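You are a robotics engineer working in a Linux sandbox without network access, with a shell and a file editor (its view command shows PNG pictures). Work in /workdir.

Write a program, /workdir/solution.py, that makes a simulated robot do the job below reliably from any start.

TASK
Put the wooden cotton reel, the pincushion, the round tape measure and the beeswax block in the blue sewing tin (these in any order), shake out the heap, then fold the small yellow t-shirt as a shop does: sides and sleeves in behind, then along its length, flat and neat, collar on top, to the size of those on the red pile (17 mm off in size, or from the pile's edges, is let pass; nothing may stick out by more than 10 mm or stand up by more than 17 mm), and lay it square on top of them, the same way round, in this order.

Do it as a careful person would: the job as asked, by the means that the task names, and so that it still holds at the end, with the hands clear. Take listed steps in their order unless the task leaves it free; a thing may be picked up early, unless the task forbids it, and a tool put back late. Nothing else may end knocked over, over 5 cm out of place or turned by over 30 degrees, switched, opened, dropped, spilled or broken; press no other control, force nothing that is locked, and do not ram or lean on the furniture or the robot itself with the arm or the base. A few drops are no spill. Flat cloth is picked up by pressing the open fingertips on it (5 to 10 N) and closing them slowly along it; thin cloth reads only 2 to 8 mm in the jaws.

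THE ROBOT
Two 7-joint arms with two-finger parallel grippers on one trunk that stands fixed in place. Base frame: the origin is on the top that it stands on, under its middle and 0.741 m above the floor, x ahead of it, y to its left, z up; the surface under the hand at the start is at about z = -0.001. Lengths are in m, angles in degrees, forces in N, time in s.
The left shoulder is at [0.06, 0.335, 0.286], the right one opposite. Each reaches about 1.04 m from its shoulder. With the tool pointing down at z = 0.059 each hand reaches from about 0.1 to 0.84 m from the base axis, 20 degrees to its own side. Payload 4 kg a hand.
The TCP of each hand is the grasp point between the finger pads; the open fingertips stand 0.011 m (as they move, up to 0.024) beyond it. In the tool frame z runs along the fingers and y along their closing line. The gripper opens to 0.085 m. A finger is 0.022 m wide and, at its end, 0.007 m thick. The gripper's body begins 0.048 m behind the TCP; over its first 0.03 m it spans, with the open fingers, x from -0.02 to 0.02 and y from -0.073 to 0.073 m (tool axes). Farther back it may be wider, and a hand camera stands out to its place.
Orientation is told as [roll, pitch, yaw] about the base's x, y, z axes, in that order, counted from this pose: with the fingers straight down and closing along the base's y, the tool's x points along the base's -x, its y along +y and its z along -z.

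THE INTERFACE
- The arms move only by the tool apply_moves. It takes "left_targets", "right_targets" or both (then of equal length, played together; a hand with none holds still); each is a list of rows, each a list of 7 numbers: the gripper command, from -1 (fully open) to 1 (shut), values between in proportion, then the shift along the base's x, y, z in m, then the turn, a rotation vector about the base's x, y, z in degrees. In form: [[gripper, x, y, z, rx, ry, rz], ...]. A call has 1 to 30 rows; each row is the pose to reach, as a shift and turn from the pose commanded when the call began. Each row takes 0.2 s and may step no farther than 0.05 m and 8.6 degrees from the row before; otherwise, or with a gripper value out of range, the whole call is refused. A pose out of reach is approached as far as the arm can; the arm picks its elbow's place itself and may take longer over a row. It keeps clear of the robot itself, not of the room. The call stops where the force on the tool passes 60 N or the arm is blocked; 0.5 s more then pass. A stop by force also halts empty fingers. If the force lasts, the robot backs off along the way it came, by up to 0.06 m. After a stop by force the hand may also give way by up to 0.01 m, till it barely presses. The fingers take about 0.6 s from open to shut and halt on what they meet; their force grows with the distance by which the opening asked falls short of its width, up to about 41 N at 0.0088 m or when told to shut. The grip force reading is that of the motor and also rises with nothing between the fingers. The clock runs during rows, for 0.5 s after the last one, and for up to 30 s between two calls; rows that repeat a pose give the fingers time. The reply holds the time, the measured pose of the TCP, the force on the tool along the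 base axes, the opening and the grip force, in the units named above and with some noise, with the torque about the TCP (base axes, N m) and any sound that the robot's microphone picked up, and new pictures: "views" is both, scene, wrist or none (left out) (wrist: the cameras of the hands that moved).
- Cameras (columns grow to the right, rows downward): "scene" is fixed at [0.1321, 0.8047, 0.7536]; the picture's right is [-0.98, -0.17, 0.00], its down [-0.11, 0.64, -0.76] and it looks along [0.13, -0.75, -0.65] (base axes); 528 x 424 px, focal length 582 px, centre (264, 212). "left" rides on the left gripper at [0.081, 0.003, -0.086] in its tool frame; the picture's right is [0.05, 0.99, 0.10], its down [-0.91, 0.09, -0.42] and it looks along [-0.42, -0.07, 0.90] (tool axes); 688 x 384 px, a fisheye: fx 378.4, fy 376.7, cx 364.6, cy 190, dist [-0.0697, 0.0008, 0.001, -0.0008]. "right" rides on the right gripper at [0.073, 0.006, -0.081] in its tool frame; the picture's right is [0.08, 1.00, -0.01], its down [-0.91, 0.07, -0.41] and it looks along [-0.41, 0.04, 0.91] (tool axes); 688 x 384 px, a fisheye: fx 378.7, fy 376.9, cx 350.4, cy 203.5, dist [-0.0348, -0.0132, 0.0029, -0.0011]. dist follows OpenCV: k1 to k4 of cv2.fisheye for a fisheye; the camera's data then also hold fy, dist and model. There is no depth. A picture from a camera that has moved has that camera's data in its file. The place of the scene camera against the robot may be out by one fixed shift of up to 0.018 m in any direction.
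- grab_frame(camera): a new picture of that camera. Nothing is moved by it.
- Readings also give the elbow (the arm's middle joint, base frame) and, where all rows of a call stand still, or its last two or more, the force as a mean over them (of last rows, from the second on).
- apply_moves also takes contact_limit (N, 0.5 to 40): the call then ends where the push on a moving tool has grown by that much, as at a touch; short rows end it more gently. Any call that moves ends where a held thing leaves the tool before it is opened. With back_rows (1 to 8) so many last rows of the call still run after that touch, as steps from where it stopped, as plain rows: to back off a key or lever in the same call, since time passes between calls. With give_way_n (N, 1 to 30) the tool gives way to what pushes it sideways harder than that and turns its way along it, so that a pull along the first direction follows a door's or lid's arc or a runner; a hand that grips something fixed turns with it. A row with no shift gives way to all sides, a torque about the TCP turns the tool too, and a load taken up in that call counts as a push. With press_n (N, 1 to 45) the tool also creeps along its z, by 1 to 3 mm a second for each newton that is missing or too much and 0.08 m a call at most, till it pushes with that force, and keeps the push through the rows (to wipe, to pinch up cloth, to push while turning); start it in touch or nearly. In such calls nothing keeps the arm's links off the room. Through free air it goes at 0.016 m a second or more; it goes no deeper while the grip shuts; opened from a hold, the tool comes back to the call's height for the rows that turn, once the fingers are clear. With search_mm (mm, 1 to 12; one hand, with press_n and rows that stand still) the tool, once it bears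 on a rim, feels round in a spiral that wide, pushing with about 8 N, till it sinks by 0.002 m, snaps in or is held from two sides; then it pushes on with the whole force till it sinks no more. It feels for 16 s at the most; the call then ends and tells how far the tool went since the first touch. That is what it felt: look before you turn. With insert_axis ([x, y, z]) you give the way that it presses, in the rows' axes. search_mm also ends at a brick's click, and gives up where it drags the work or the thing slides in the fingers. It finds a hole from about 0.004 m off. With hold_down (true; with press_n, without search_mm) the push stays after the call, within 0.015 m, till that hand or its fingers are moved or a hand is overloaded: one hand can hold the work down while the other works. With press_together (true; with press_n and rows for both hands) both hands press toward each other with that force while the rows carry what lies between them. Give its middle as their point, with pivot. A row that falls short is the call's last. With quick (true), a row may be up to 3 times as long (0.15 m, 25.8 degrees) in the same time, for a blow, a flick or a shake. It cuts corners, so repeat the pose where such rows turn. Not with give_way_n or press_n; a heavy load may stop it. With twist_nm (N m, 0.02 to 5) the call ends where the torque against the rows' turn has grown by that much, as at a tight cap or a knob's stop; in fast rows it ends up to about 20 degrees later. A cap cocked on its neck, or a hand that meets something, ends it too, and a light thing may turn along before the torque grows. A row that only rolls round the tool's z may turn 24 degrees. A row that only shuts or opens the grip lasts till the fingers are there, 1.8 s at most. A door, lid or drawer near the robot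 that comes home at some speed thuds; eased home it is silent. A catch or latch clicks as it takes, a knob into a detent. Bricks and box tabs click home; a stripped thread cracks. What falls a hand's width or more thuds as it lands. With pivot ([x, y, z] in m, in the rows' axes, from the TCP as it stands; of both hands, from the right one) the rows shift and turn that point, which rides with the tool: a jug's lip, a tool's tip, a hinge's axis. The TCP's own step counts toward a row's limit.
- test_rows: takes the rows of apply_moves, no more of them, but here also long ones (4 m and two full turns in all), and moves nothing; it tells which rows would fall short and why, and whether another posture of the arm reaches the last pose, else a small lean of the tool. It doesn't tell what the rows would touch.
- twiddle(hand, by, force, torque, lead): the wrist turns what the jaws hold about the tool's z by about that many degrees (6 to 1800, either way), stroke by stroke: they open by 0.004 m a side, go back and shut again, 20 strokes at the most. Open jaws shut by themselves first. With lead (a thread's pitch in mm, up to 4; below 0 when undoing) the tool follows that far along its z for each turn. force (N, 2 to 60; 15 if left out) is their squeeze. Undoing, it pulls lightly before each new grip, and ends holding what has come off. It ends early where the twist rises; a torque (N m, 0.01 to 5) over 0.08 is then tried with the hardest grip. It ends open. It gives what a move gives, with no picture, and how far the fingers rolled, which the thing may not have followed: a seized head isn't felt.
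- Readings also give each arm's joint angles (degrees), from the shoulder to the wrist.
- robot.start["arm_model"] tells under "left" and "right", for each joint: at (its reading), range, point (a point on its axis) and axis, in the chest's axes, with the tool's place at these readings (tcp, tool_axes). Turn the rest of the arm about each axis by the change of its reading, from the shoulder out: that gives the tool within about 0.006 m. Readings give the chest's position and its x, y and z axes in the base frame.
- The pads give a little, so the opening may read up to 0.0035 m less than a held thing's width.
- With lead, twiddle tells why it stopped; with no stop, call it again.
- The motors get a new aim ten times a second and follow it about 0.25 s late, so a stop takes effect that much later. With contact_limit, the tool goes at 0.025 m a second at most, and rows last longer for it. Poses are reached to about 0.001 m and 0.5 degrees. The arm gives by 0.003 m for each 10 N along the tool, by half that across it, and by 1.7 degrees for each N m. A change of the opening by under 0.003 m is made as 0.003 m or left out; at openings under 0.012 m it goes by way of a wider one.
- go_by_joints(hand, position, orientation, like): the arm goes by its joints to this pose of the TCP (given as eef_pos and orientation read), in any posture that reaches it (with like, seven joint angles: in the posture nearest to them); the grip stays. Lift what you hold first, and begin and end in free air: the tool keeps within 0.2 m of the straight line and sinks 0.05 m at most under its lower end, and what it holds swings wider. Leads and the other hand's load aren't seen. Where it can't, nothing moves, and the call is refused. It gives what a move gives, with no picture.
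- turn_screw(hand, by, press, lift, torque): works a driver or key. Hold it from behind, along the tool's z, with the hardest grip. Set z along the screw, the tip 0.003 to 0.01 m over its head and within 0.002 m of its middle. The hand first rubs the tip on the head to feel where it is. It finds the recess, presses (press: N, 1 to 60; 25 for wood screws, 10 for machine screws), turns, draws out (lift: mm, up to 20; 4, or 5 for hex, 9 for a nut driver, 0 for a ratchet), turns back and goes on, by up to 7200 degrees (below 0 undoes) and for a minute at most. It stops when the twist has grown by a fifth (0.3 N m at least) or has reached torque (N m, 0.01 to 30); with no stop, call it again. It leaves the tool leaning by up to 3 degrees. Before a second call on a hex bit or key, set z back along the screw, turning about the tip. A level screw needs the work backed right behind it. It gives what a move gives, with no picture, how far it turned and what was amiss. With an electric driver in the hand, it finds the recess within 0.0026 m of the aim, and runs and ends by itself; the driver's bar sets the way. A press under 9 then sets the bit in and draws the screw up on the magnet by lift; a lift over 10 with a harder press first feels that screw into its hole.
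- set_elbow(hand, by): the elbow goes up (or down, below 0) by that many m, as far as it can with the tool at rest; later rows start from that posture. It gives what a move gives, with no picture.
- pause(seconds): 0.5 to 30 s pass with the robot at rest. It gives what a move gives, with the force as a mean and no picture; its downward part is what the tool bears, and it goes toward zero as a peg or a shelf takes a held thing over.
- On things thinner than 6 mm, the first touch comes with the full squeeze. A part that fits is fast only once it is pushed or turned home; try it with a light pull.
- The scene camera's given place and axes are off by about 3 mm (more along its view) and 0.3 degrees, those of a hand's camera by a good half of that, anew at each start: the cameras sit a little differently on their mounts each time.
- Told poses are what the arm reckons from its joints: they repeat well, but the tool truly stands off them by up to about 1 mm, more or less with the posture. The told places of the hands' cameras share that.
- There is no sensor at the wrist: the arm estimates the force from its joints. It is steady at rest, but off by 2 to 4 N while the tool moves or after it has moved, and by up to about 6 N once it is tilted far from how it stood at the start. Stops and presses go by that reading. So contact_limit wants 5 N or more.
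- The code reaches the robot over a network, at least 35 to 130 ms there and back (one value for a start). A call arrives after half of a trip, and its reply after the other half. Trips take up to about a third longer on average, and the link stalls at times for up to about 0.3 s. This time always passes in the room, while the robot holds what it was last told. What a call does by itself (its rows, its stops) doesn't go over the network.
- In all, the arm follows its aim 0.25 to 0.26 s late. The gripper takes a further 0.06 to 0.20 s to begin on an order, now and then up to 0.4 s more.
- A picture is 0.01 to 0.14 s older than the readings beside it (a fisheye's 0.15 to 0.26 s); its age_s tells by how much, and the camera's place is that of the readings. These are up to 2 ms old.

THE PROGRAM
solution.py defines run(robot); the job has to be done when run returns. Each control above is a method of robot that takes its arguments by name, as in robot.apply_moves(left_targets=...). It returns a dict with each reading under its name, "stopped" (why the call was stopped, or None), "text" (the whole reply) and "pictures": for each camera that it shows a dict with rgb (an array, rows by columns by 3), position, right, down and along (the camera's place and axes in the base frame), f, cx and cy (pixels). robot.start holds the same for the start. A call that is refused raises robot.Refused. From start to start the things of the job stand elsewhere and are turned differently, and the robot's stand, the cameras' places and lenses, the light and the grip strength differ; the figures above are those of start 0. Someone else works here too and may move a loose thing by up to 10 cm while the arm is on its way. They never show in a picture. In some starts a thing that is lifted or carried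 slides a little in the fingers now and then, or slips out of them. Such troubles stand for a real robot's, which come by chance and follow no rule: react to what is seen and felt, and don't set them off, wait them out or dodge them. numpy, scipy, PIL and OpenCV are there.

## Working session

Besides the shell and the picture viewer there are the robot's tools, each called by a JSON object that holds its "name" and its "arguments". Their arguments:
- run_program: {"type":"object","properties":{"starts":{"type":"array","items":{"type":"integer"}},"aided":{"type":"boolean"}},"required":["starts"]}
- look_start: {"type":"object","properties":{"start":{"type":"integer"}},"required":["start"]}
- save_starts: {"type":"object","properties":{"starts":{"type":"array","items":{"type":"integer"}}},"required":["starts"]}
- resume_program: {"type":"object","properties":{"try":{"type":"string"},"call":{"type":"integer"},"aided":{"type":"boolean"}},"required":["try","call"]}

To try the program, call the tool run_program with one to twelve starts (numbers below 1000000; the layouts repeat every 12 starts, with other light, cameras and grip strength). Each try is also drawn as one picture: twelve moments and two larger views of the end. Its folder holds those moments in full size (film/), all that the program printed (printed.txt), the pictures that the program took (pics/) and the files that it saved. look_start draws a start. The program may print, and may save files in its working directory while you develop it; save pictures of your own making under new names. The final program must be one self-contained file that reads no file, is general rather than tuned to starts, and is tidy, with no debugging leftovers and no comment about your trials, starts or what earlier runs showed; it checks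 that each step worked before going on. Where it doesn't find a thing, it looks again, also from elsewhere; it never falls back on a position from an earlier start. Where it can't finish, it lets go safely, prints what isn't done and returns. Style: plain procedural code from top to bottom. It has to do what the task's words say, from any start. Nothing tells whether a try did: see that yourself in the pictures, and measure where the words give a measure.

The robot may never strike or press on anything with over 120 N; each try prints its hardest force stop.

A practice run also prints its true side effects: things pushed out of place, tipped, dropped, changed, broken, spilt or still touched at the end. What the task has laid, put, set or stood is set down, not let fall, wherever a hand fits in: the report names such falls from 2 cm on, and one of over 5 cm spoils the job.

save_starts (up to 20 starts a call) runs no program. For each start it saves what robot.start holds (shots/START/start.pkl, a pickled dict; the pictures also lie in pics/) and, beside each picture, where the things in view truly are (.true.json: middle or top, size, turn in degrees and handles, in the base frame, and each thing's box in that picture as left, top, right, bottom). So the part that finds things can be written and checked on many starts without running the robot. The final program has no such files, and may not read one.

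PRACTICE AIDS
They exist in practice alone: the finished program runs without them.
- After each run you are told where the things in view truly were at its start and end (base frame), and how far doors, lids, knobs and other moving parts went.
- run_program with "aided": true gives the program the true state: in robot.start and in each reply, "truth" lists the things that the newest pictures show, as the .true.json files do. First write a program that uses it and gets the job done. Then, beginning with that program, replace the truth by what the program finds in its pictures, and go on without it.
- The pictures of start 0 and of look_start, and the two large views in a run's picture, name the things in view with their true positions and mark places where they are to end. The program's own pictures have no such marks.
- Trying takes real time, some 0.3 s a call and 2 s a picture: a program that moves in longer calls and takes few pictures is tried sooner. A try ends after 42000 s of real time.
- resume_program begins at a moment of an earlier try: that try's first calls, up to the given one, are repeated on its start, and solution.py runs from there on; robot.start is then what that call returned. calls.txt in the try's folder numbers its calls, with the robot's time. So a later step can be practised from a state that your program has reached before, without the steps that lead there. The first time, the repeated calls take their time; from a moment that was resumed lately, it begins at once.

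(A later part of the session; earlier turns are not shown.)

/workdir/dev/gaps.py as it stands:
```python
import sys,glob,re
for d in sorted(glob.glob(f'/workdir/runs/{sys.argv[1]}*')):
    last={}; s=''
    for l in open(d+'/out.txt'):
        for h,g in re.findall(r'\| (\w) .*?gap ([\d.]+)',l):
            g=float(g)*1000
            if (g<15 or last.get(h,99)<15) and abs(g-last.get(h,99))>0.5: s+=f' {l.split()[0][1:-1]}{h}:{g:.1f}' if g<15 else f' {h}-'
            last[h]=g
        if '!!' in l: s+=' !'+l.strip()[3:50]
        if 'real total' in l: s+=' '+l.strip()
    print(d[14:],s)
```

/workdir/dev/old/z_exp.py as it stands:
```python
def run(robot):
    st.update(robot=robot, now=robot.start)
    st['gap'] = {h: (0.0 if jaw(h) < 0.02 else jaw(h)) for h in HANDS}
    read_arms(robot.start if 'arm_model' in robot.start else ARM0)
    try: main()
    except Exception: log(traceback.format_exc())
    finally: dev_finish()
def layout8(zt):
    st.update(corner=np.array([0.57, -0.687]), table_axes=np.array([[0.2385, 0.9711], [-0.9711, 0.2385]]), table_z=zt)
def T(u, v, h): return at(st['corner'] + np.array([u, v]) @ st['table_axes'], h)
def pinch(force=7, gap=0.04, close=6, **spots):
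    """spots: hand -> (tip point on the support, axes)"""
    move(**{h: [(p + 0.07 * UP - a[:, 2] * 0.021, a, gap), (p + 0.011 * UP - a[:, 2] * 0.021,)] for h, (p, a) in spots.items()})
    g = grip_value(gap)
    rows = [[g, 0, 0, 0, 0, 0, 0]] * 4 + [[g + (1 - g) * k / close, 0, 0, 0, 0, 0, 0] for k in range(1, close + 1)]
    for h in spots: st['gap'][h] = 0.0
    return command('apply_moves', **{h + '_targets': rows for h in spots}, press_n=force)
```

```bash
cd /workdir && python3 dev/gaps.py 017 | cut -c1-260; for s in 8 20 32 44 56 68; do echo == $s; cat runs/017_start$s/out.txt 2>/dev/null | cut -c1-200 | tail -25; done
```

```text
017_start20  10l:2.6 19r:5.9 l- r- 30l:2.3 30r:0.0 l- r- real total 702
017_start32  12l:2.9 20r:4.0 l- r- 31l:2.0 !stopped in row 3 (right hand): the held thing l real total 608
017_start44  9l:2.9 17r:3.5 l- r- 28l:2.4 28r:2.9 l- r- 42l:2.0 42r:2.0 l- r- 52l:2.4 52r:5.3 l- r- real total 836
017_start56  !stopped in row 15 (left hand): the held thing l 10l:2.7 20r:3.4 l- r- 31l:1.5 32r:0.0 !stopped in row 3 (right hand): the held thing l real total 634
017_start68  11l:3.5 21r:4.1 l- r- 32l:2.4 32r:2.4 l- r- 45l:0.0 45r:1.9 l- r- 55l:3.2 55r:2.7 l- r- 66l:4.1 66r:13.5 67l:2.7 67r:0.0 !stopped in row 16 (right hand): the arm was blo real total 1185
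017_start8  9l:2.9 18r:3.6 l- r- 31l:0.0 31r:2.3 !stopped in row 11 (left hand): the force on the real total 681
== 8
[24] go_by 2s t 83.5 +3.4 | l [0.213 0.171 0.24 ] lean 32 gap 0.0348 F [0.8, 0.0, -0.4] q [36, 17, 0, 105, -7, 90, -61]
[25] go_by 2s t 86.8 +3.3 | l [0.412 0.039 0.477] lean 17 gap 0.0348 F [-1.3, 3.7, 0.0] q [38, 8, -2, 64, 0, 91, -28]
[26] snap#2 left  top 0.052 open 0.66 own [[0.236, -0.256, 0.003], [0.449, -0.073, 0.021], [0.358, 0.212, 0.01], [0.566, -0.169, 0.004]] neck [0.518, 0.06, 0.017]
[27] go_by 2s t 90.2 +3.4 cpu 1.2 | l [0.334 0.02  0.254] lean 3 gap 0.0348 F [2.2, 0.2, 1.6] q [40, 18, -9, 90, 1, 74, -11]
[28] go_by 2s t 92.5 +2.3 | l [0.462 0.174 0.129] lean 0 gap 0.0348 F [0.7, -0.2, 1.6] q [20, 27, -2, 102, 1, 51, 18]
[29] go_by 5s t 100.2 +7.7 | r [0.552 0.004 0.13 ] lean 0 gap 0.0356 F [-1.6, 1.5, 1.1] q [35, 46, 2, 66, -2, 68, -107]
[30] apply 5s t 101.5 +1.3 | l [0.462 0.174 0.01 ] lean 0 gap 0.0403 F [2.3, 3.1, 6.3] q [21, 39, 0, 109, 0, 31, 19] | r [0.554 0.006 0.015] lean 0 gap 0.0411 F [-1.4, 0.4, 11.2] q [34, 54, 1, 71, -1,
[31] apply 32s t 104.0 +2.5 | l [0.449 0.158 0.008] lean 0 gap 0.0 F [2.1, 2.0, 0.2] q [24, 39, 0, 111, 0, 30, 17] | r [0.535 0.001 0.018] lean 0 gap 0.0023 F [0.5, 1.7, 8.0] q [35, 52, 1, 76, -1, 51,
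[32] apply 68s t 110.8 +6.8 | l [0.363 0.065 0.276] lean 0 gap 0.0 F [2.6, 1.6, 0.9] q [23, 15, -24, 91, 6, 75, 56] | r [ 0.318 -0.106  0.272] lean 8 gap 0.0023 F [-1.7, 1.9, 0.9] q [32, 2, -4, 108, -
[33] apply 33s t 113.9 +3.1 | l [0.615 0.003 0.019] lean 1 gap 0.0 F [0.8, 1.4, -2.2] q [23, 61, -17, 57, 16, 63, 64] | r [ 0.568 -0.167  0.005] lean 8 gap 0.0023 F [-0.3, 1.1, 1.4] q [14, 47, 1, 92, 
    !! stopped in row 11 (left hand): the force on the tool passed its limit at 60 N (the readings are from after the stop); the commanded pose is now the measured one
Traceback (most recent call last):
  File "solution.py", line 861, in run
    try: main()
         ~~~~^^
  File "solution.py", line 910, in main
    o = lay_by_shoulders(o, 1, wide, sd)
  File "solution.py", line 721, in lay_by_shoulders
    kept(move(pinch(plan_pinch(spots, then))))
    ~~~~^^^^^^^^^^^^^^^^^^^^^^^^^^^^^^^^^^^^^^
  File "solution.py", line 662, in kept
    raise Failed('the cloth left a hand')
<run_path>.Failed: the cloth left a hand

real total 681
== 20
[33] apply 19s t 122.2 +1.9 | l [0.617 0.029 0.   ] lean 0 gap 0.0353 F [0.8, -0.6, 0.5] q [25, 60, -9, 61, 9, 59, -110] | r [ 0.563 -0.193  0.   ] lean 0 gap 0.0347 F [-1.5, 0.2, 0.4] q [15, 48, 0, 9
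[34] apply 9s t 123.8 +1.6 | l [0.617 0.029 0.121] lean 0 gap 0.0353 F [0.3, -0.4, -0.7] q [25, 53, -9, 54, 8, 74, -109] | r [ 0.563 -0.192  0.12 ] lean 0 gap 0.0347 F [-0.7, -0.5, 0.7] q [16, 37, 1, 
[35] go_by 2s t 126.1 +2.3 | l [0.458 0.054 0.365] lean 15 gap 0.0353 F [-0.2, -0.2, -1.3] q [43, 22, -4, 67, 17, 90, -83]
[36] go_by 2s t 129.2 +3.1 | l [ 0.203 -0.032  0.463] lean 32 gap 0.0353 F [0.9, -0.7, -3.1] q [89, 4, -7, 78, 32, 96, -77]
[37] snap#3 left  top 0.052 open 0.42 own [[0.361, 0.009, -0.002], [0.282, 0.212, -0.003], [0.545, 0.109, 0.008], [0.334, 0.1, -0.002]] neck [0.546, 0.05, -0.003]
frame [  3.928  -0.898 -13.75 ]
Traceback (most recent call last):
  File "solution.py", line 861, in run
    try: main()
         ~~~~^^
  File "solution.py", line 912, in main
    o = fold_side(frame, o, -1, -0.0945, 0.02)
  File "solution.py", line 771, in fold_side
    turn_over([(out_of(frame, (x, y)), side * (y - line)) for x, y in zip(xs, ys)], frame[2] + 90 * side, 0.004, 0.012)
    ~~~~~~~~~^^^^^^^^^^^^^^^^^^^^^^^^^^^^^^^^^^^^^^^^^^^^^^^^^^^^^^^^^^^^^^^^^^^^^^^^^^^^^^^^^^^^^^^^^^^^^^^^^^^^^^^^^^
  File "solution.py", line 762, in turn_over
    then = pinch(cheapest(choices))
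  File "solution.py", line 651, in pinch
    begin(best)
    ~~~~~^^^^^^
  File "solution.py", line 425, in begin
    raise Failed('the arms do not reach')
<run_path>.Failed: the arms do not reach

real total 702
== 32
[23] apply 51s t 90.3 +3.8 | l [0.357 0.205 0.017] lean 8 gap 0.0029 F [-0.5, 0.3, -0.5] q [33, 35, 13, 121, -12, 33, -102] | r [ 0.251 -0.227  0.016] lean 16 gap 0.004 F [-0.2, -0.8, -0.2] q [28, 32,
[24] apply 13s t 91.5 +1.2 | l [0.357 0.205 0.017] lean 8 gap 0.0348 F [-0.5, 0.2, -0.7] q [33, 35, 13, 121, -12, 33, -102] | r [ 0.252 -0.227  0.017] lean 16 gap 0.0352 F [-0.6, -1.0, -0.3] q [28, 32
[25] apply 14s t 93.1 +1.6 | l [0.357 0.206 0.137] lean 8 gap 0.0348 F [-0.5, 0.7, -0.6] q [38, 20, 18, 114, -6, 55, -107] | r [ 0.253 -0.227  0.136] lean 16 gap 0.0348 F [-1.0, -1.4, 0.1] q [30, 14, 
[26] go_by 6s t 98.8 +5.7 | r [ 0.33  -0.06   0.419] lean 10 gap 0.0348 F [0.5, -0.5, 0.8] q [40, 2, -6, 80, 2, 88, 123]
[27] snap#1 right  top 0.065 open 0.61 own [[0.236, -0.233, -0.001], [0.428, -0.061, 0.059], [0.355, 0.239, 0.012], [0.531, -0.161, 0.007]] neck [0.52, 0.061, 0.034]
[28] go_by 3s t 102.7 +3.9 cpu 0.6 | l [0.422 0.211 0.126] lean 0 gap 0.0348 F [-1.1, 0.8, -0.1] q [19, 21, 2, 112, -1, 46, -154]
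[29] go_by 3s t 106.1 +3.4 | r [ 0.542 -0.049  0.126] lean 0 gap 0.0348 F [0.3, -1.4, 0.7] q [31, 41, 2, 76, -2, 63, 71]
[30] apply 3s t 107.3 +1.2 | l [0.421 0.212 0.004] lean 0 gap 0.0396 F [-1.2, 0.4, -1.2] q [20, 37, 3, 119, -3, 24, -153] | r [ 0.543 -0.048  0.011] lean 0 gap 0.0452 F [-0.5, -1.9, 11.2] q [31, 50, 1
[31] apply 29s t 109.8 +2.5 | l [ 0.409  0.198 -0.001] lean 0 gap 0.002 F [0.8, 2.5, 7.2] q [23, 37, 3, 121, -4, 22, -154] | r [ 0.525 -0.052  0.012] lean 0 gap 0.0345 F [2.5, 0.0, 7.7] q [31, 49, 1, 
[32] apply 14s t 110.9 +1.1 | l [0.438 0.172 0.035] lean 0 gap 0.002 F [-0.2, 1.4, -1.4] q [22, 35, 0, 112, 1, 33, -144] | r [ 0.504 -0.087  0.037] lean 0 gap 0.0352 F [-1.1, -1.4, -0.8] q [30, 43, 2,
    !! stopped in row 3 (right hand): the held thing left the tool; the commanded pose is now the measured one
Traceback (most recent call last):
  File "solution.py", line 861, in run
    try: main()
         ~~~~^^
  File "solution.py", line 910, in main
    o = lay_by_shoulders(o, 1, wide, sd)
  File "solution.py", line 721, in lay_by_shoulders
    kept(move(pinch(plan_pinch(spots, then))))
    ~~~~^^^^^^^^^^^^^^^^^^^^^^^^^^^^^^^^^^^^^^
  File "solution.py", line 662, in kept
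    raise Failed('the cloth left a hand')
<run_path>.Failed: the cloth left a hand

real total 608
== 44
[53] apply 37s t 170.1 +2.9 | l [0.274 0.016 0.012] lean 35 gap 0.0024 F [-3.8, 0.6, -0.2] q [79, 54, 14, 89, 9, 68, -61] | r [ 0.548 -0.073  0.013] lean 26 gap 0.0053 F [1.9, 0.7, 2.9] q [-2, 49, -24
[54] apply 23s t 172.7 +2.6 | l [ 0.27  -0.007  0.115] lean 35 gap 0.0255 F [-4.0, -1.3, -0.2] q [80, 46, 14, 82, 9, 82, -59] | r [ 0.542 -0.097  0.115] lean 35 gap 0.0253 F [2.2, -0.2, -1.7] q [-18, 
[55] go_by 3s t 177.1 +4.4 | r [ 0.472 -0.158  0.394] lean 21 gap 0.0253 F [2.6, -1.4, -1.5] q [6, 14, -2, 74, -20, 89, 66]
[56] snap#6 right  top 0.038 open 0.56 own [[0.217, -0.053, 0.016], [0.249, 0.019, 0.018], [0.519, -0.099, 0.022], [0.54, -0.072, 0.004]] neck [0.64, -0.114, 0.001]
[57] go_by 2s t 179.5 +2.4 | l [ 0.194 -0.072  0.291] lean 22 gap 0.0255 F [-2.7, 2.4, -0.5] q [88, 13, -1, 94, 23, 72, -82]
[58] snap#7 left  top 0.038 open 0.56 own [[0.217, -0.053, 0.016], [0.249, 0.019, 0.018], [0.519, -0.099, 0.022], [0.54, -0.072, 0.004]] neck [0.64, -0.114, 0.001]
Traceback (most recent call last):
  File "solution.py", line 861, in run
    try: main()
         ~~~~^^
  File "solution.py", line 914, in main
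    o = (fold_length if end > 0 else fold_hem)(frame, o, deep2, 0.05)
  File "solution.py", line 779, in fold_length
    turn_over([(out_of(frame, (x, y), 0.003), x - line) for x, y in zip(xs, ys)], frame[2], 0.004, 0.015, gap)
    ~~~~~~~~~^^^^^^^^^^^^^^^^^^^^^^^^^^^^^^^^^^^^^^^^^^^^^^^^^^^^^^^^^^^^^^^^^^^^^^^^^^^^^^^^^^^^^^^^^^^^^^^^^
  File "solution.py", line 762, in turn_over
    then = pinch(cheapest(choices))
  File "solution.py", line 651, in pinch
    begin(best)
    ~~~~~^^^^^^
  File "solution.py", line 425, in begin
    raise Failed('the arms do not reach')
<run_path>.Failed: the arms do not reach

real total 836
== 56
[23] apply 40s t 84.8 +3.7 | l [0.358 0.205 0.013] lean 8 gap 0.0027 F [1.3, -2.1, -0.6] q [33, 35, 13, 122, -12, 32, -101] | r [ 0.252 -0.228  0.012] lean 16 gap 0.0034 F [1.2, 1.5, 0.0] q [34, 33, 7
[24] apply 13s t 86.2 +1.4 | l [0.358 0.205 0.013] lean 8 gap 0.035 F [1.3, -0.4, -0.3] q [33, 35, 13, 122, -12, 32, -101] | r [ 0.252 -0.228  0.012] lean 16 gap 0.035 F [1.2, 0.9, 0.1] q [34, 33, 7, 
[25] apply 11s t 87.6 +1.4 | l [0.359 0.206 0.132] lean 8 gap 0.035 F [0.1, -1.0, -1.9] q [38, 20, 18, 115, -6, 54, -106] | r [ 0.251 -0.228  0.132] lean 16 gap 0.035 F [0.1, 1.4, -0.2] q [36, 14, 8, 
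[26] go_by 5s t 91.8 +4.2 | l [ 0.408 -0.04   0.387] lean 14 gap 0.035 F [-0.4, 0.3, -0.8] q [51, 19, -3, 67, 10, 85, -40]
[27] snap#2 left  top 0.046 open 0.68 own [[0.236, -0.248, -0.002], [0.434, -0.076, 0.041], [0.359, 0.243, 0.006], [0.557, -0.165, -0.006]] neck [0.524, 0.059, 0.029]
[28] go_by 5s t 98.9 +7.1 cpu 0.6 | l [0.436 0.211 0.122] lean 0 gap 0.035 F [0.7, -0.3, -1.0] q [19, 23, 2, 110, -1, 46, -150]
[29] go_by 2s t 102.1 +3.2 | r [ 0.557 -0.018  0.122] lean 0 gap 0.035 F [-0.6, -0.7, -0.4] q [31, 45, -1, 68, 1, 67, 65]
[30] apply 6s t 103.7 +1.6 | l [ 0.436  0.212 -0.   ] lean 0 gap 0.0395 F [0.5, -0.6, 0.0] q [19, 38, 2, 117, -3, 25, -149] | r [ 0.558 -0.017  0.003] lean 0 gap 0.0456 F [3.1, -0.3, 6.5] q [32, 54, 0
[31] apply 30s t 106.8 +3.1 | l [ 0.424  0.198 -0.006] lean 0 gap 0.0015 F [1.3, 1.1, 4.8] q [21, 38, 2, 118, -4, 23, -150] | r [ 0.538 -0.018  0.002] lean 0 gap 0.0334 F [2.8, 1.7, 9.6] q [33, 52, 0,
[32] apply 17s t 107.9 +1.1 | l [0.446 0.169 0.03 ] lean 0 gap 0.0015 F [-0.1, 0.4, -0.9] q [23, 36, 0, 111, 1, 33, -142] | r [ 0.517 -0.058  0.031] lean 0 gap 0.0 F [-1.0, 0.1, 0.3] q [31, 46, 1, 87,
    !! stopped in row 3 (right hand): the held thing left the tool; the commanded pose is now the measured one
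Traceback (most recent call last):
  File "solution.py", line 861, in run
    try: main()
         ~~~~^^
  File "solution.py", line 910, in main
    o = lay_by_shoulders(o, 1, wide, sd)
  File "solution.py", line 721, in lay_by_shoulders
    kept(move(pinch(plan_pinch(spots, then))))
    ~~~~^^^^^^^^^^^^^^^^^^^^^^^^^^^^^^^^^^^^^^
  File "solution.py", line 662, in kept
    raise Failed('the cloth left a hand')
<run_path>.Failed: the cloth left a hand

real total 634
== 68
[61] snap#8 right  top 0.058 open 0.4 own [[0.407, 0.065, 0.006], [0.499, 0.058, 0.007], [0.624, 0.109, 0.015], [0.416, -0.169, 0.0]] neck [0.599, -0.117, -0.004]
[62] go_by 2s t 217.1 +3.6 cpu 0.9 | l [0.452 0.065 0.128] lean 0 gap 0.0248 F [-0.5, -1.0, -1.6] q [34, 31, -1, 94, 1, 54, 21]
[63] go_by 3s t 220.8 +3.7 | r [ 0.595 -0.068  0.178] lean 19 gap 0.0243 F [-0.9, -1.6, 1.2] q [6, 40, -46, 85, 49, 59, -43]
[64] go_by 2s t 224.5 +3.7 | r [0.646 0.03  0.128] lean 8 gap 0.0243 F [-0.5, -1.2, -1.4] q [24, 56, -26, 49, 27, 72, -100]
[65] apply 6s t 225.7 +1.2 | l [0.455 0.065 0.012] lean 1 gap 0.0575 F [0.5, -0.6, 5.3] q [34, 42, 0, 101, 1, 36, 20] | r [0.644 0.033 0.009] lean 8 gap 0.0505 F [-2.5, 0.4, 11.3] q [30, 70, -21, 39, 
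[66] apply 32s t 228.3 +2.6 | l [0.43  0.048 0.01 ] lean 1 gap 0.0041 F [-4.1, 0.4, 10.9] q [36, 42, -1, 103, 1, 35, 17] | r [0.626 0.019 0.013] lean 7 gap 0.0135 F [1.3, 3.6, 6.9] q [28, 66, -21, 48,
[67] apply 52s t 231.9 +3.6 | l [0.386 0.032 0.017] lean 22 gap 0.0027 F [-2.7, -0.5, -2.1] q [73, 43, 21, 109, 15, 33, -15] | r [ 0.459 -0.123  0.142] lean 26 gap 0.0 F [-5.9, -3.5, -5.4] q [-11, 21,
    !! stopped in row 16 (right hand): the arm was blocked; the commanded pose is now the measured one
Traceback (most recent call last):
  File "solution.py", line 861, in run
    try: main()
         ~~~~^^
  File "solution.py", line 914, in main
    o = (fold_length if end > 0 else fold_hem)(frame, o, deep2, 0.05)
  File "solution.py", line 779, in fold_length
    turn_over([(out_of(frame, (x, y), 0.003), x - line) for x, y in zip(xs, ys)], frame[2], 0.004, 0.015, gap)
    ~~~~~~~~~^^^^^^^^^^^^^^^^^^^^^^^^^^^^^^^^^^^^^^^^^^^^^^^^^^^^^^^^^^^^^^^^^^^^^^^^^^^^^^^^^^^^^^^^^^^^^^^^^
  File "solution.py", line 763, in turn_over
    kept(move({hand: path[:-2] for hand, path in then.items()}, pace=0.03))
    ~~~~^^^^^^^^^^^^^^^^^^^^^^^^^^^^^^^^^^^^^^^^^^^^^^^^^^^^^^^^^^^^^^^^^^^
  File "solution.py", line 662, in kept
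    raise Failed('the cloth left a hand')
<run_path>.Failed: the cloth left a hand

real total 1185
```

```bash
cd /workdir && cat dev/z_exp.py dev/e.py dev/e_cloth.py
```

```text
def layout(i, zt):
    global A
    st.update(table=np.array(LAY[i][0]), table_z=zt); A = st['table'][2] - 90
    st['boxes'] = {k: (np.array(f), s) for k, (f, s) in LAY[i][1].items() if k != 'mending board'}
def T(u, v, h): return out_of(st['table'], (u, v), h)
def facing_of(hand): return float(bearing(upright(hand)[:, 0]))
def near(hand, facing): return facing_of(hand) + wrap(facing - facing_of(hand), 180)
def holding(): return [h for h in HANDS if st['gap'][h] == 0]
def release(*hands, gap=0.035, up=0.12):
    move({h: [(None, None, gap)] for h in hands})
    carry({h: [(pose(h)[0] + up * UP, upright(h), 46)] for h in hands})
def go(hand, p, axes, slack=0):
    begin(plan({hand: [(p, axes, slack)]}, True))
def overview(tag='over'):
    if 'left' in holding(): go('right', T(0.50, 0.40, 0.45), tool(A + 20, 10, A + 20)); return snap('right', tag=tag)
    if 'right' not in holding(): go('right', T(0.28, 0.30, 0.28), tool(A + 30))
    go('left', T(0.60, 0.40, 0.5), tool(A, 15, A)); return snap('left', tag=tag)
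def own(i):
    s = DEV['shirt']; return np.array((s['own_corners'] + [s['neck']])[i])
def push_board():
    go('right', T(0.28, 0.30, 0.28), tool(A + 30))
    go('left', T(0.57, 0.40, 0.14), tool(A))
    tin = st['boxes'].pop('blue sewing tin')
    move({'left': [(T(0.57, 0.40, -0.0095),)]})
    move({'left': [(T(0.57, 0.225, -0.0095),)]}, pace=0.012)
    move({'left': [(T(0.57, 0.26, 0.0),), (T(0.62, 0.40, 0.2),)]})
    st['boxes']['tin'] = (tin[0] + 0.15 * heading(A), tin[1])
def park_board(push=18, calls=1):
    p = at([0.462, 0.028], 0.011 + 0.006)
    tin = st['boxes'].pop('blue sewing tin')
    go('left', p + 0.15 * UP, tool(-20))
    move({'left': [(p + 0.1 * UP, None, 0.02), (p,)]})
    g = grip_value(0.02); d = T(0.40, -0.15, 0) - T(0, 0, 0)
    command('apply_moves', left_targets=[[g, 0, 0, 0, 0, 0, 0]] * 8, press_n=abs(push))
    for _ in range(calls): command('apply_moves', left_targets=[[g, *(d * f / calls / 30), 0, 0, 0] for f in range(1, 31)], **(dict(press_n=push) if push > 0 else {}))
    move({'left': [(pose('left')[0] + 0.12 * UP,)]})
    st['boxes']['tin'] = (tin[0] + d, tin[1])
def main():
    n, zt = which(); layout(8, zt)
    push, calls, wide, sd, end, deep2, low = {8: (10, 2, 0.03, 0.02, 1, 0.03, 0), 20: (18, 3, 0.06, 0.02, 1, 0.022, 1), 32: (10, 4, 0.085, 0.02, -1, 0.03, 0),
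                                          44: (-15, 2, 0.085, 0.028, 1, 0.03, 1), 56: (30, 3, 0.06, 0.015, -1, 0.04, 0), 68: (-15, 4, 0.11, 0.02, 1, 0.04, 0)}[n]
    park_board(push, calls)
    st['place'] = np.r_[T(0.58, 0.29, 0)[:2], A]; st['pile'] = np.array([0.273, 0.348, -25])
    pinch(plan_pinch({'left': (at([0.283, 0.022]), 180)}, sweep=0))
    take_tail('left')
    o = lay_across()
    o = lay_by_shoulders(o, 1, wide, sd)
    frame, o = lined_up(st['place'], o); log('frame', frame)
    o = fold_side(frame, o, -1, -0.0945, 0.02)
    o = fold_side(frame, o, 1, np.median(edge(o, np.linspace(-0.15, 0.12, 9), -1)) + 0.189, 0.02)
    o = (fold_length if end > 0 else fold_hem)(frame, o, deep2, 0.05)
    lay_on_pile(frame, o, end, 0.03, 0.05, low)
if 'DRY' in globals():
    FAKE = [np.array([[-50, 50], [-50, -50], [60, 0]]),
        np.array([[46, -184], [142, -230], [130, 160], [164, 178], [172, 222], [156, 240], [64, 210], [-14, 176], [-62, 138], [-102, 106], [-104, -40], [-98, -116], [-36, -106]]) * [-1, 1]]
    for a, b in ((200, 200), (95, 200), (95, 95), (95, 95)): FAKE.append(np.clip([[-200, -160], [20, -160], [40, -200], [140, -170], [200, -60], [200, 60], [140, 170], [40, 200], [20, 160], [-200, 160]], [-300, -a], [300, b]))
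    FAKE[-1] = np.array([[-260, -95], [-30, -95], [-30, 95], [-260, 95]]); FAKE.append(FAKE[-1])
    def see_cloth(frame, points, height=0, **options):
        if len(FAKE) == 2 and which()[0] in (32, 56): FAKE[0] = FAKE[0] + [230, 0]
        log('views', len(view(points, **options))); return outline_of(filled(FAKE.pop(0) / 1000, 0.4))


# ---------------------------------------------------------------- handling cloth

SIDE = {'left': 1, 'right': -1}
DIAGONAL = 0.455                    # from a held sleeve to the held far corner of the hem
SHIRT_LENGTH, SHIRT_WIDTH = 0.405, 0.32


def see_cloth(frame, points, height=0.004, **options):
    """The outline of the yellow cloth in a frame, from new pictures of these points."""
    st['pictures'] = view(points, **options)
    yellow, _ = from_above(st['pictures'], yellowness, frame, 0.4, height)
    outline = outline_of(cv2.morphologyEx((yellow > 0.22).astype(np.uint8), cv2.MORPH_OPEN, disc(3)))
    if outline is None or area(outline) < 0.002:
        raise Failed('the yellow shirt is not to be seen')
    return outline


def walk(outline, index, distance):
    """The place on an outline that lies this far on from one of its points, and the way out there."""
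    smooth = ndimage.gaussian_filter1d(np.roll(outline, -index, 0), 3, axis=0, mode='wrap')
    run = np.cumsum(length(np.diff(smooth, axis=0, prepend=smooth[:1])))
    k = np.abs(run - distance % run[-1]).argmin()
    along = unit(smooth[(k + 10) % len(smooth)] - smooth[k - 10])
    return smooth[k], np.array([along[1], -along[0]])


def plan_pinch(spots, then={}, gap=0.04, sweep=1.0):
    """A plan to pinch up cloth at spots (place, bearing of the outer finger) and go on by the waypoints `then`.

    With a sweep of 1 the inner finger stays at the place while the outer one comes to it.
    """
    paths, shifts = {}, {}
    for hand, (place, out) in spots.items():
        shifts[hand], axes = sweep * gap / 2 * heading(out), tool(out + 90)
        paths[hand] = [(place + shifts[hand] + up * UP, axes, slack) for up, slack in ((0.13, 46), (0.05, -35), (0, -35))] + then.get(hand, [])
    gaps, st['gap'] = st['gap'], dict(st['gap'], **dict.fromkeys(spots, gap))
    best, st['gap'] = plan_either_way(paths), gaps
    return dict(best, gap=gap, shifts=shifts)


def pinch(best):
    """Pinch as planned, and give the waypoints that are to follow."""
    begin(best)
    move({hand: [(*path[1], best['gap']), (path[2][0] + 0.008 * UP, path[2][1])] for hand, path in best['path'].items()})
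    rows = {hand + '_targets': [[grip_value(best['gap'] * (1 - part)), *(-part * shift), 0, 0, 0] for part in np.r_[0, 0, 0, np.linspace(0, 1, 7)]]
            for hand, shift in best['shifts'].items()}
    command('apply_moves', **rows, press_n=7)
    st['gap'].update(dict.fromkeys(best['path'], 0.0))
    return {hand: path[3:] for hand, path in best['path'].items()}


def kept(moved):
    if not moved:
        raise Failed('the cloth left a hand')


def let_go(hands, gap=0.035):
    move({hand: [(None, None, gap)] for hand in hands})
    carry({hand: [(pose(hand)[0] + 0.12 * UP, upright(hand), 46)] for hand in hands})


def abreast(width, stations, axes, sides=SIDE):
    """Waypoints for both hands side by side over the folding place: (forward, height, lean allowed) each."""
    return {hand: [(out_of(st['place'], (x, sides[hand] * width / 2), height), axes[hand], slack) for x, height, slack in stations]
            for hand in HANDS}


def shake():
    here = {hand: pose(hand)[0] for hand in HANDS}
    swing = 0.035 * heading(st['place'][2])
    kept(move({hand: [(p + f * swing,) for f in (1, 1, -1, -1, 1, 1, 0)] for hand, p in here.items()}, pace=0.1, rest=3, quick=True))


def take_tail(hand):
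    """Let the shirt hang from a hand, lay its lowest part on the table and take its tip with the other hand."""
    place, side, axes = st['place'], SIDE[hand], upright(hand)
    path = [(pose(hand)[0] + 0.1 * UP, axes, 46), (out_of(place, (-0.07, -0.1 * side), 0.57), axes, 86)]
    path += [(out_of(place, (-0.08, -0.12 * side), 0.52), axes, 86), (out_of(place, (0.06, 0.24 * side), 0.24), axes, 60)]
    make_way(OTHER[hand], arm_balls(hand, plan({hand: path}, True)['q'][hand]).reshape(-1, 4))
    kept(carry({hand: path[:2]}, rest=2))
    kept(carry({hand: path[2:]}))
    frame = np.r_[path[3][0][:2], bearing(path[2][0] - path[3][0])]
    frame[:2] = out_of(frame, (0.3, 0))[:2]
    outline = see_cloth(frame, patch(frame, (-0.06, -0.13), (0.14, 0.13)), heights=(0.33, 0.42), most=2)
    held = np.array([-0.3, 0])
    tip = outline[length(outline - held).argmax()]
    near = outline[length(outline - tip) < 0.05]
    spot = tip + 0.03 * unit(near.mean(0) - tip)
    pinch(plan_pinch({OTHER[hand]: (out_of(frame, spot), frame[2] + bearing(tip - spot) + 90)}, gap=0.05, sweep=0))


def lay_across():
    """Stretch the shirt between the hands, shake it, lay it down and give its outline."""
    axes = {hand: upright(hand) for hand in HANDS}
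    kept(carry({hand: [(pose(hand)[0] + 0.06 * UP, axes[hand], 46)] + path for hand, path in abreast(DIAGONAL, [(0.0, 0.37, 60)], axes).items()}))
    shake()
    kept(carry(abreast(DIAGONAL - 0.01, [(0.15, 0.3, 60), (0.15, 0.26, 60), (-0.13, 0.02, 35)], axes)))
    let_go(HANDS)
    return see_cloth(st['place'], patch(st['place'], (-0.12, -0.2), (0.18, 0.2)), most=2)


def lay_by_shoulders(outline, side, wide, deep):
    """Take the shoulders of a shirt that lies across with its held sleeve on this side, and lay it open."""
    place = st['place']
    cuff = (outline @ [0.8, -0.6 * side]).argmax()
    spots = {}
    for hand in HANDS:
        point, out = walk(outline, cuff, side * (0.29 + SIDE[hand] * side * (0.072 + wide)))
        spots[hand] = (out_of(place, point - deep * out), place[2] + bearing(out))
    axes = {hand: tool(place[2] + 90) for hand in HANDS}
    then = abreast(0.12 + 1.8 * wide, [(0.03, 0.15, 60), (-0.1, 0.42, 60), *[(-0.23, 0.41, 60)] * 3, (-0.22, 0.36, 60), (-0.12, 0.3, 60),
                                       (0.15, 0.06, 46), (0.165, 0.008, 35)], axes)
    kept(move(pinch(plan_pinch(spots, then))))
    let_go(HANDS)
    return see_cloth(place, patch(place, (-0.21, -0.22), (0.22, 0.22)))


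def edge(outline, xs, side):
    """How far an outline reaches to one side at these places along it."""
    level = np.abs(outline[:, 0] - np.asarray(xs)[..., None]) < 1.5 * CELL
    return side * np.where(level, side * outline[:, 1], -1).max(-1)


def lined_up(frame, outline):
    """A frame along the shirt's middle with its origin half a shirt from the hem, and the outline in it."""
    for _ in range(3):
        hem = np.median(edge(outline[:, ::-1], np.linspace(-0.06, 0.06, 7), -1))
        xs = hem + np.linspace(0.06, 0.18, 7)
        slope, offset = np.polyfit(xs, (edge(outline, xs, 1) + edge(outline, xs, -1)) / 2, 1)
        shift = np.array([hem + 0.2, offset + slope * (hem + 0.2), np.degrees(np.arctan(slope))])
        frame, outline = np.r_[out_of(frame, shift[:2])[:2], frame[2] + shift[2]], into(shift, outline)
    return frame, outline


def arc(start, out, reach, short, end=0.014, lean=35):
    """Waypoints that turn held cloth over a line `reach` inward of it, ending `short` of its mirror image."""
    line, path = start - reach * heading(out), []
    for angle in range(30, 181, 30):
        part = angle / 180
        across, up, _ = (reach - short * part) * heading(angle)
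        path.append((line + across * heading(out) + (0.003 + 0.85 * up + end * part) * UP,
                     tool(out + 90, lean * max(0, 1.5 * part - 0.5), out), 35))
    away = path[-1][0] - 0.025 * heading(out)
    return path + [(away + up * UP, *path[-1][1:]) for up in (0.02, 0.1)]


def turn_over(grips, out, short, end, gap=0.04):
    """Pinch cloth at two grips (place, distance from the fold) and fold it over."""
    choices = []
    for order in (grips, grips[::-1]):
        then = {hand: arc(place, out, reach, short, end) for hand, (place, reach) in zip(HANDS, order)}
        spots = {hand: (place, out) for hand, (place, _) in zip(HANDS, order)}
        choices.append(plan_pinch(spots, then, gap))
    then = pinch(cheapest(choices))
    kept(move({hand: path[:-2] for hand, path in then.items()}, pace=0.03))
    move({hand: [(None, None, 0.025)] + path[-2:] for hand, path in then.items()}, pace=0.02)


def fold_side(frame, outline, side, line, deep):
    sleeve = np.arange(0.03, 0.13, 0.004)
    xs = np.array([-0.16, sleeve[(ndimage.uniform_filter1d(side * edge(outline, sleeve, side), 7) + 0.15 * sleeve).argmax()]])
    ys = edge(outline, xs, side) - side * deep
    turn_over([(out_of(frame, (x, y)), side * (y - line)) for x, y in zip(xs, ys)], frame[2] + 90 * side, 0.004, 0.012)
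    return see_cloth(frame, patch(frame, (-0.21, -0.15), (0.21, 0.15)), 0.008)


def fold_length(frame, outline, deep, gap):
    ys = np.array([-0.07, 0.07]) + (edge(outline, 0.1, 1) + edge(outline, 0.1, -1)) / 2
    xs = edge(outline[:, ::-1], ys, 1) - deep
    line = outline[:, 0].max() - 0.229 - 0.007
    turn_over([(out_of(frame, (x, y), 0.003), x - line) for x, y in zip(xs, ys)], frame[2], 0.004, 0.015, gap)
    return see_cloth(frame, patch(frame, (-0.28, -0.12), (0, 0.12)), 0.015, heights=(0.33, 0.42))


def fold_hem(frame, outline, deep, gap):
    ys = np.array([-0.07, 0.07]) + (edge(outline, -0.15, 1) + edge(outline, -0.15, -1)) / 2
    xs = edge(outline[:, ::-1], ys, -1) + deep
    line = outline[:, 0].max() - 0.229 - 0.007
    turn_over([(out_of(frame, (x, y), 0.003), line - x) for x, y in zip(xs, ys)], frame[2] + 180, 0.004, 0.02, gap)
    return see_cloth(frame, patch(frame, (-0.04, -0.12), (0.22, 0.12)), 0.015, heights=(0.33, 0.42))


def lay_on_pile(frame, outline, end, deep, gap, low):
    pile, top = st['pile'], 0.042
    y = (outline[:, 1].min() + outline[:, 1].max()) / 2
    x = edge(outline[:, ::-1], y, end) - end * deep
    out = frame[2] + 90 - 90 * end
    start, choices = out_of(frame, (x, y), 0.004), []
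    for way in (1, -1):
        swing = wrap(pile[2] - frame[2]) + 180 * way
        axes = tool(out + 90 + swing)
        if low:
            path = [(start + 0.08 * UP, tool(out + 90), 35)] + [(T(0.75 - 0.17 * np.cos(a), 0.33 - 0.05 * np.sin(a), 0.15), tool(out + 90 + swing * a / np.pi), 46) for a in np.pi * np.array([0.33, 0.66, 1])]
            path += [(out_of(pile, (fx, 0), top + h), axes, 46) for fx, h in ((0.1, 0.11), (-0.08, 0.06), (deep - 0.115, 0.012))]
            if way < 0: continue
        else:
            high, over = out_of(frame, (x - end * 0.1, y), 0.27), out_of(pile, (0.15, 0), top + 0.23)
            path = [(start + 0.08 * UP, tool(out + 90), 35)] + [(high + f * (over - high), tool(out + 90 + swing * f), 46) for f in (0, 0.33, 0.66, 1, 1)]
            path += [(out_of(pile, (fx, 0), top + h), axes, 46) for fx, h in ((0.11, 0.2), (0.03, 0.15), (-0.07, 0.06), (deep - 0.115, 0.012))]
        choices.append(plan_pinch({'left': (start, out)}, {'left': path}, gap))
    then = pinch(cheapest(choices))
    kept(move({'left': then['left'][:-6]}, pace=0.03))
    snap('scene', 'left')
    kept(move({'left': then['left'][-6:]}, pace=0.03))
    let_go(['left'], 0.025)
    return see_cloth(pile, patch(pile, (-0.13, -0.12), (0.13, 0.12), 0.05), 0.055, heights=(0.33, 0.42))
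```

```bash
cd /workdir && cat dev/st.py; python3 dev/st.py 0.34 0.8 c6 017.8:1,2 017.20:1,2,3 017.32:0,1 017.56:1,2 017.44:0,1,2,3,4,5 017.68:0,1,2,3,4,5
```

```text
"""st.py reach scale run[:stages] ... : top-down maps of groups of overview pictures"""
exec(open('/workdir/dev/off.py').read())
reach,scale=float(sys.argv[1]),float(sys.argv[2]); ims=[];names=[];cols=None
for a in sys.argv[3:]:
    if a.startswith('c'): cols=int(a[1:]); continue
    r,_,ix=a.partition(':'); sh=load(r); groups=[]; last=-9
    for p in sh:
        if p['cam']!='scene' and p['position'][2]>0.25:
            g=p.get('group')
            if (p['call']-last>3) if g is None else (not groups or groups[-1][0].get('group')!=g): groups.append([])
            groups[-1].append(p); last=p['call']
    for i in ([int(x) for x in ix.split(',')] if ix else range(len(groups))):
        if i>=len(groups): ims.append(0*ims[0]); names.append(''); continue
        ps=groups[i]; fr=st['place'].copy()
        o=outline_of(cv2.morphologyEx((from_above(ps,yellowness,fr,0.6,0.008)[0]>0.22).astype(np.uint8),cv2.MORPH_OPEN,disc(3))) if 'mid' not in ps[0] else into(fr,[ps[0]['mid']])
        if o is not None: fr[:2]=out_of(fr,(o.min(0)+o.max(0))/2)[:2]
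        CELL=0.002/scale; im=np.ascontiguousarray(rgb_map(ps,fr,reach,ps[0].get('level',0.008))[::-1,::-1]); n=len(im)
        for k in np.arange(0,2*reach,0.05): cv2.line(im,(int(k/CELL),n-6),(int(k/CELL),n),(255,255,255),1)
        for t in [x for p in ps for x in p['truth'] or [] if 'yellow' in x['name']][:1]:
            for c in into(fr,t['own_corners']+[t['neck']]): cv2.circle(im,(int((reach-c[1])/CELL),int((reach-c[0])/CELL)),2,(255,0,0),-1)
            cv2.putText(im,f"top {t['top_z']-st['table_z']:.3f} {t['lies_open']}",(3,30),0,0.45,(255,255,255),1)
        CELL=0.002; ims.append(im); names.append(f'{r}:{i} c{ps[-1]["call"]}')
tiles(ims,cols,names)
```

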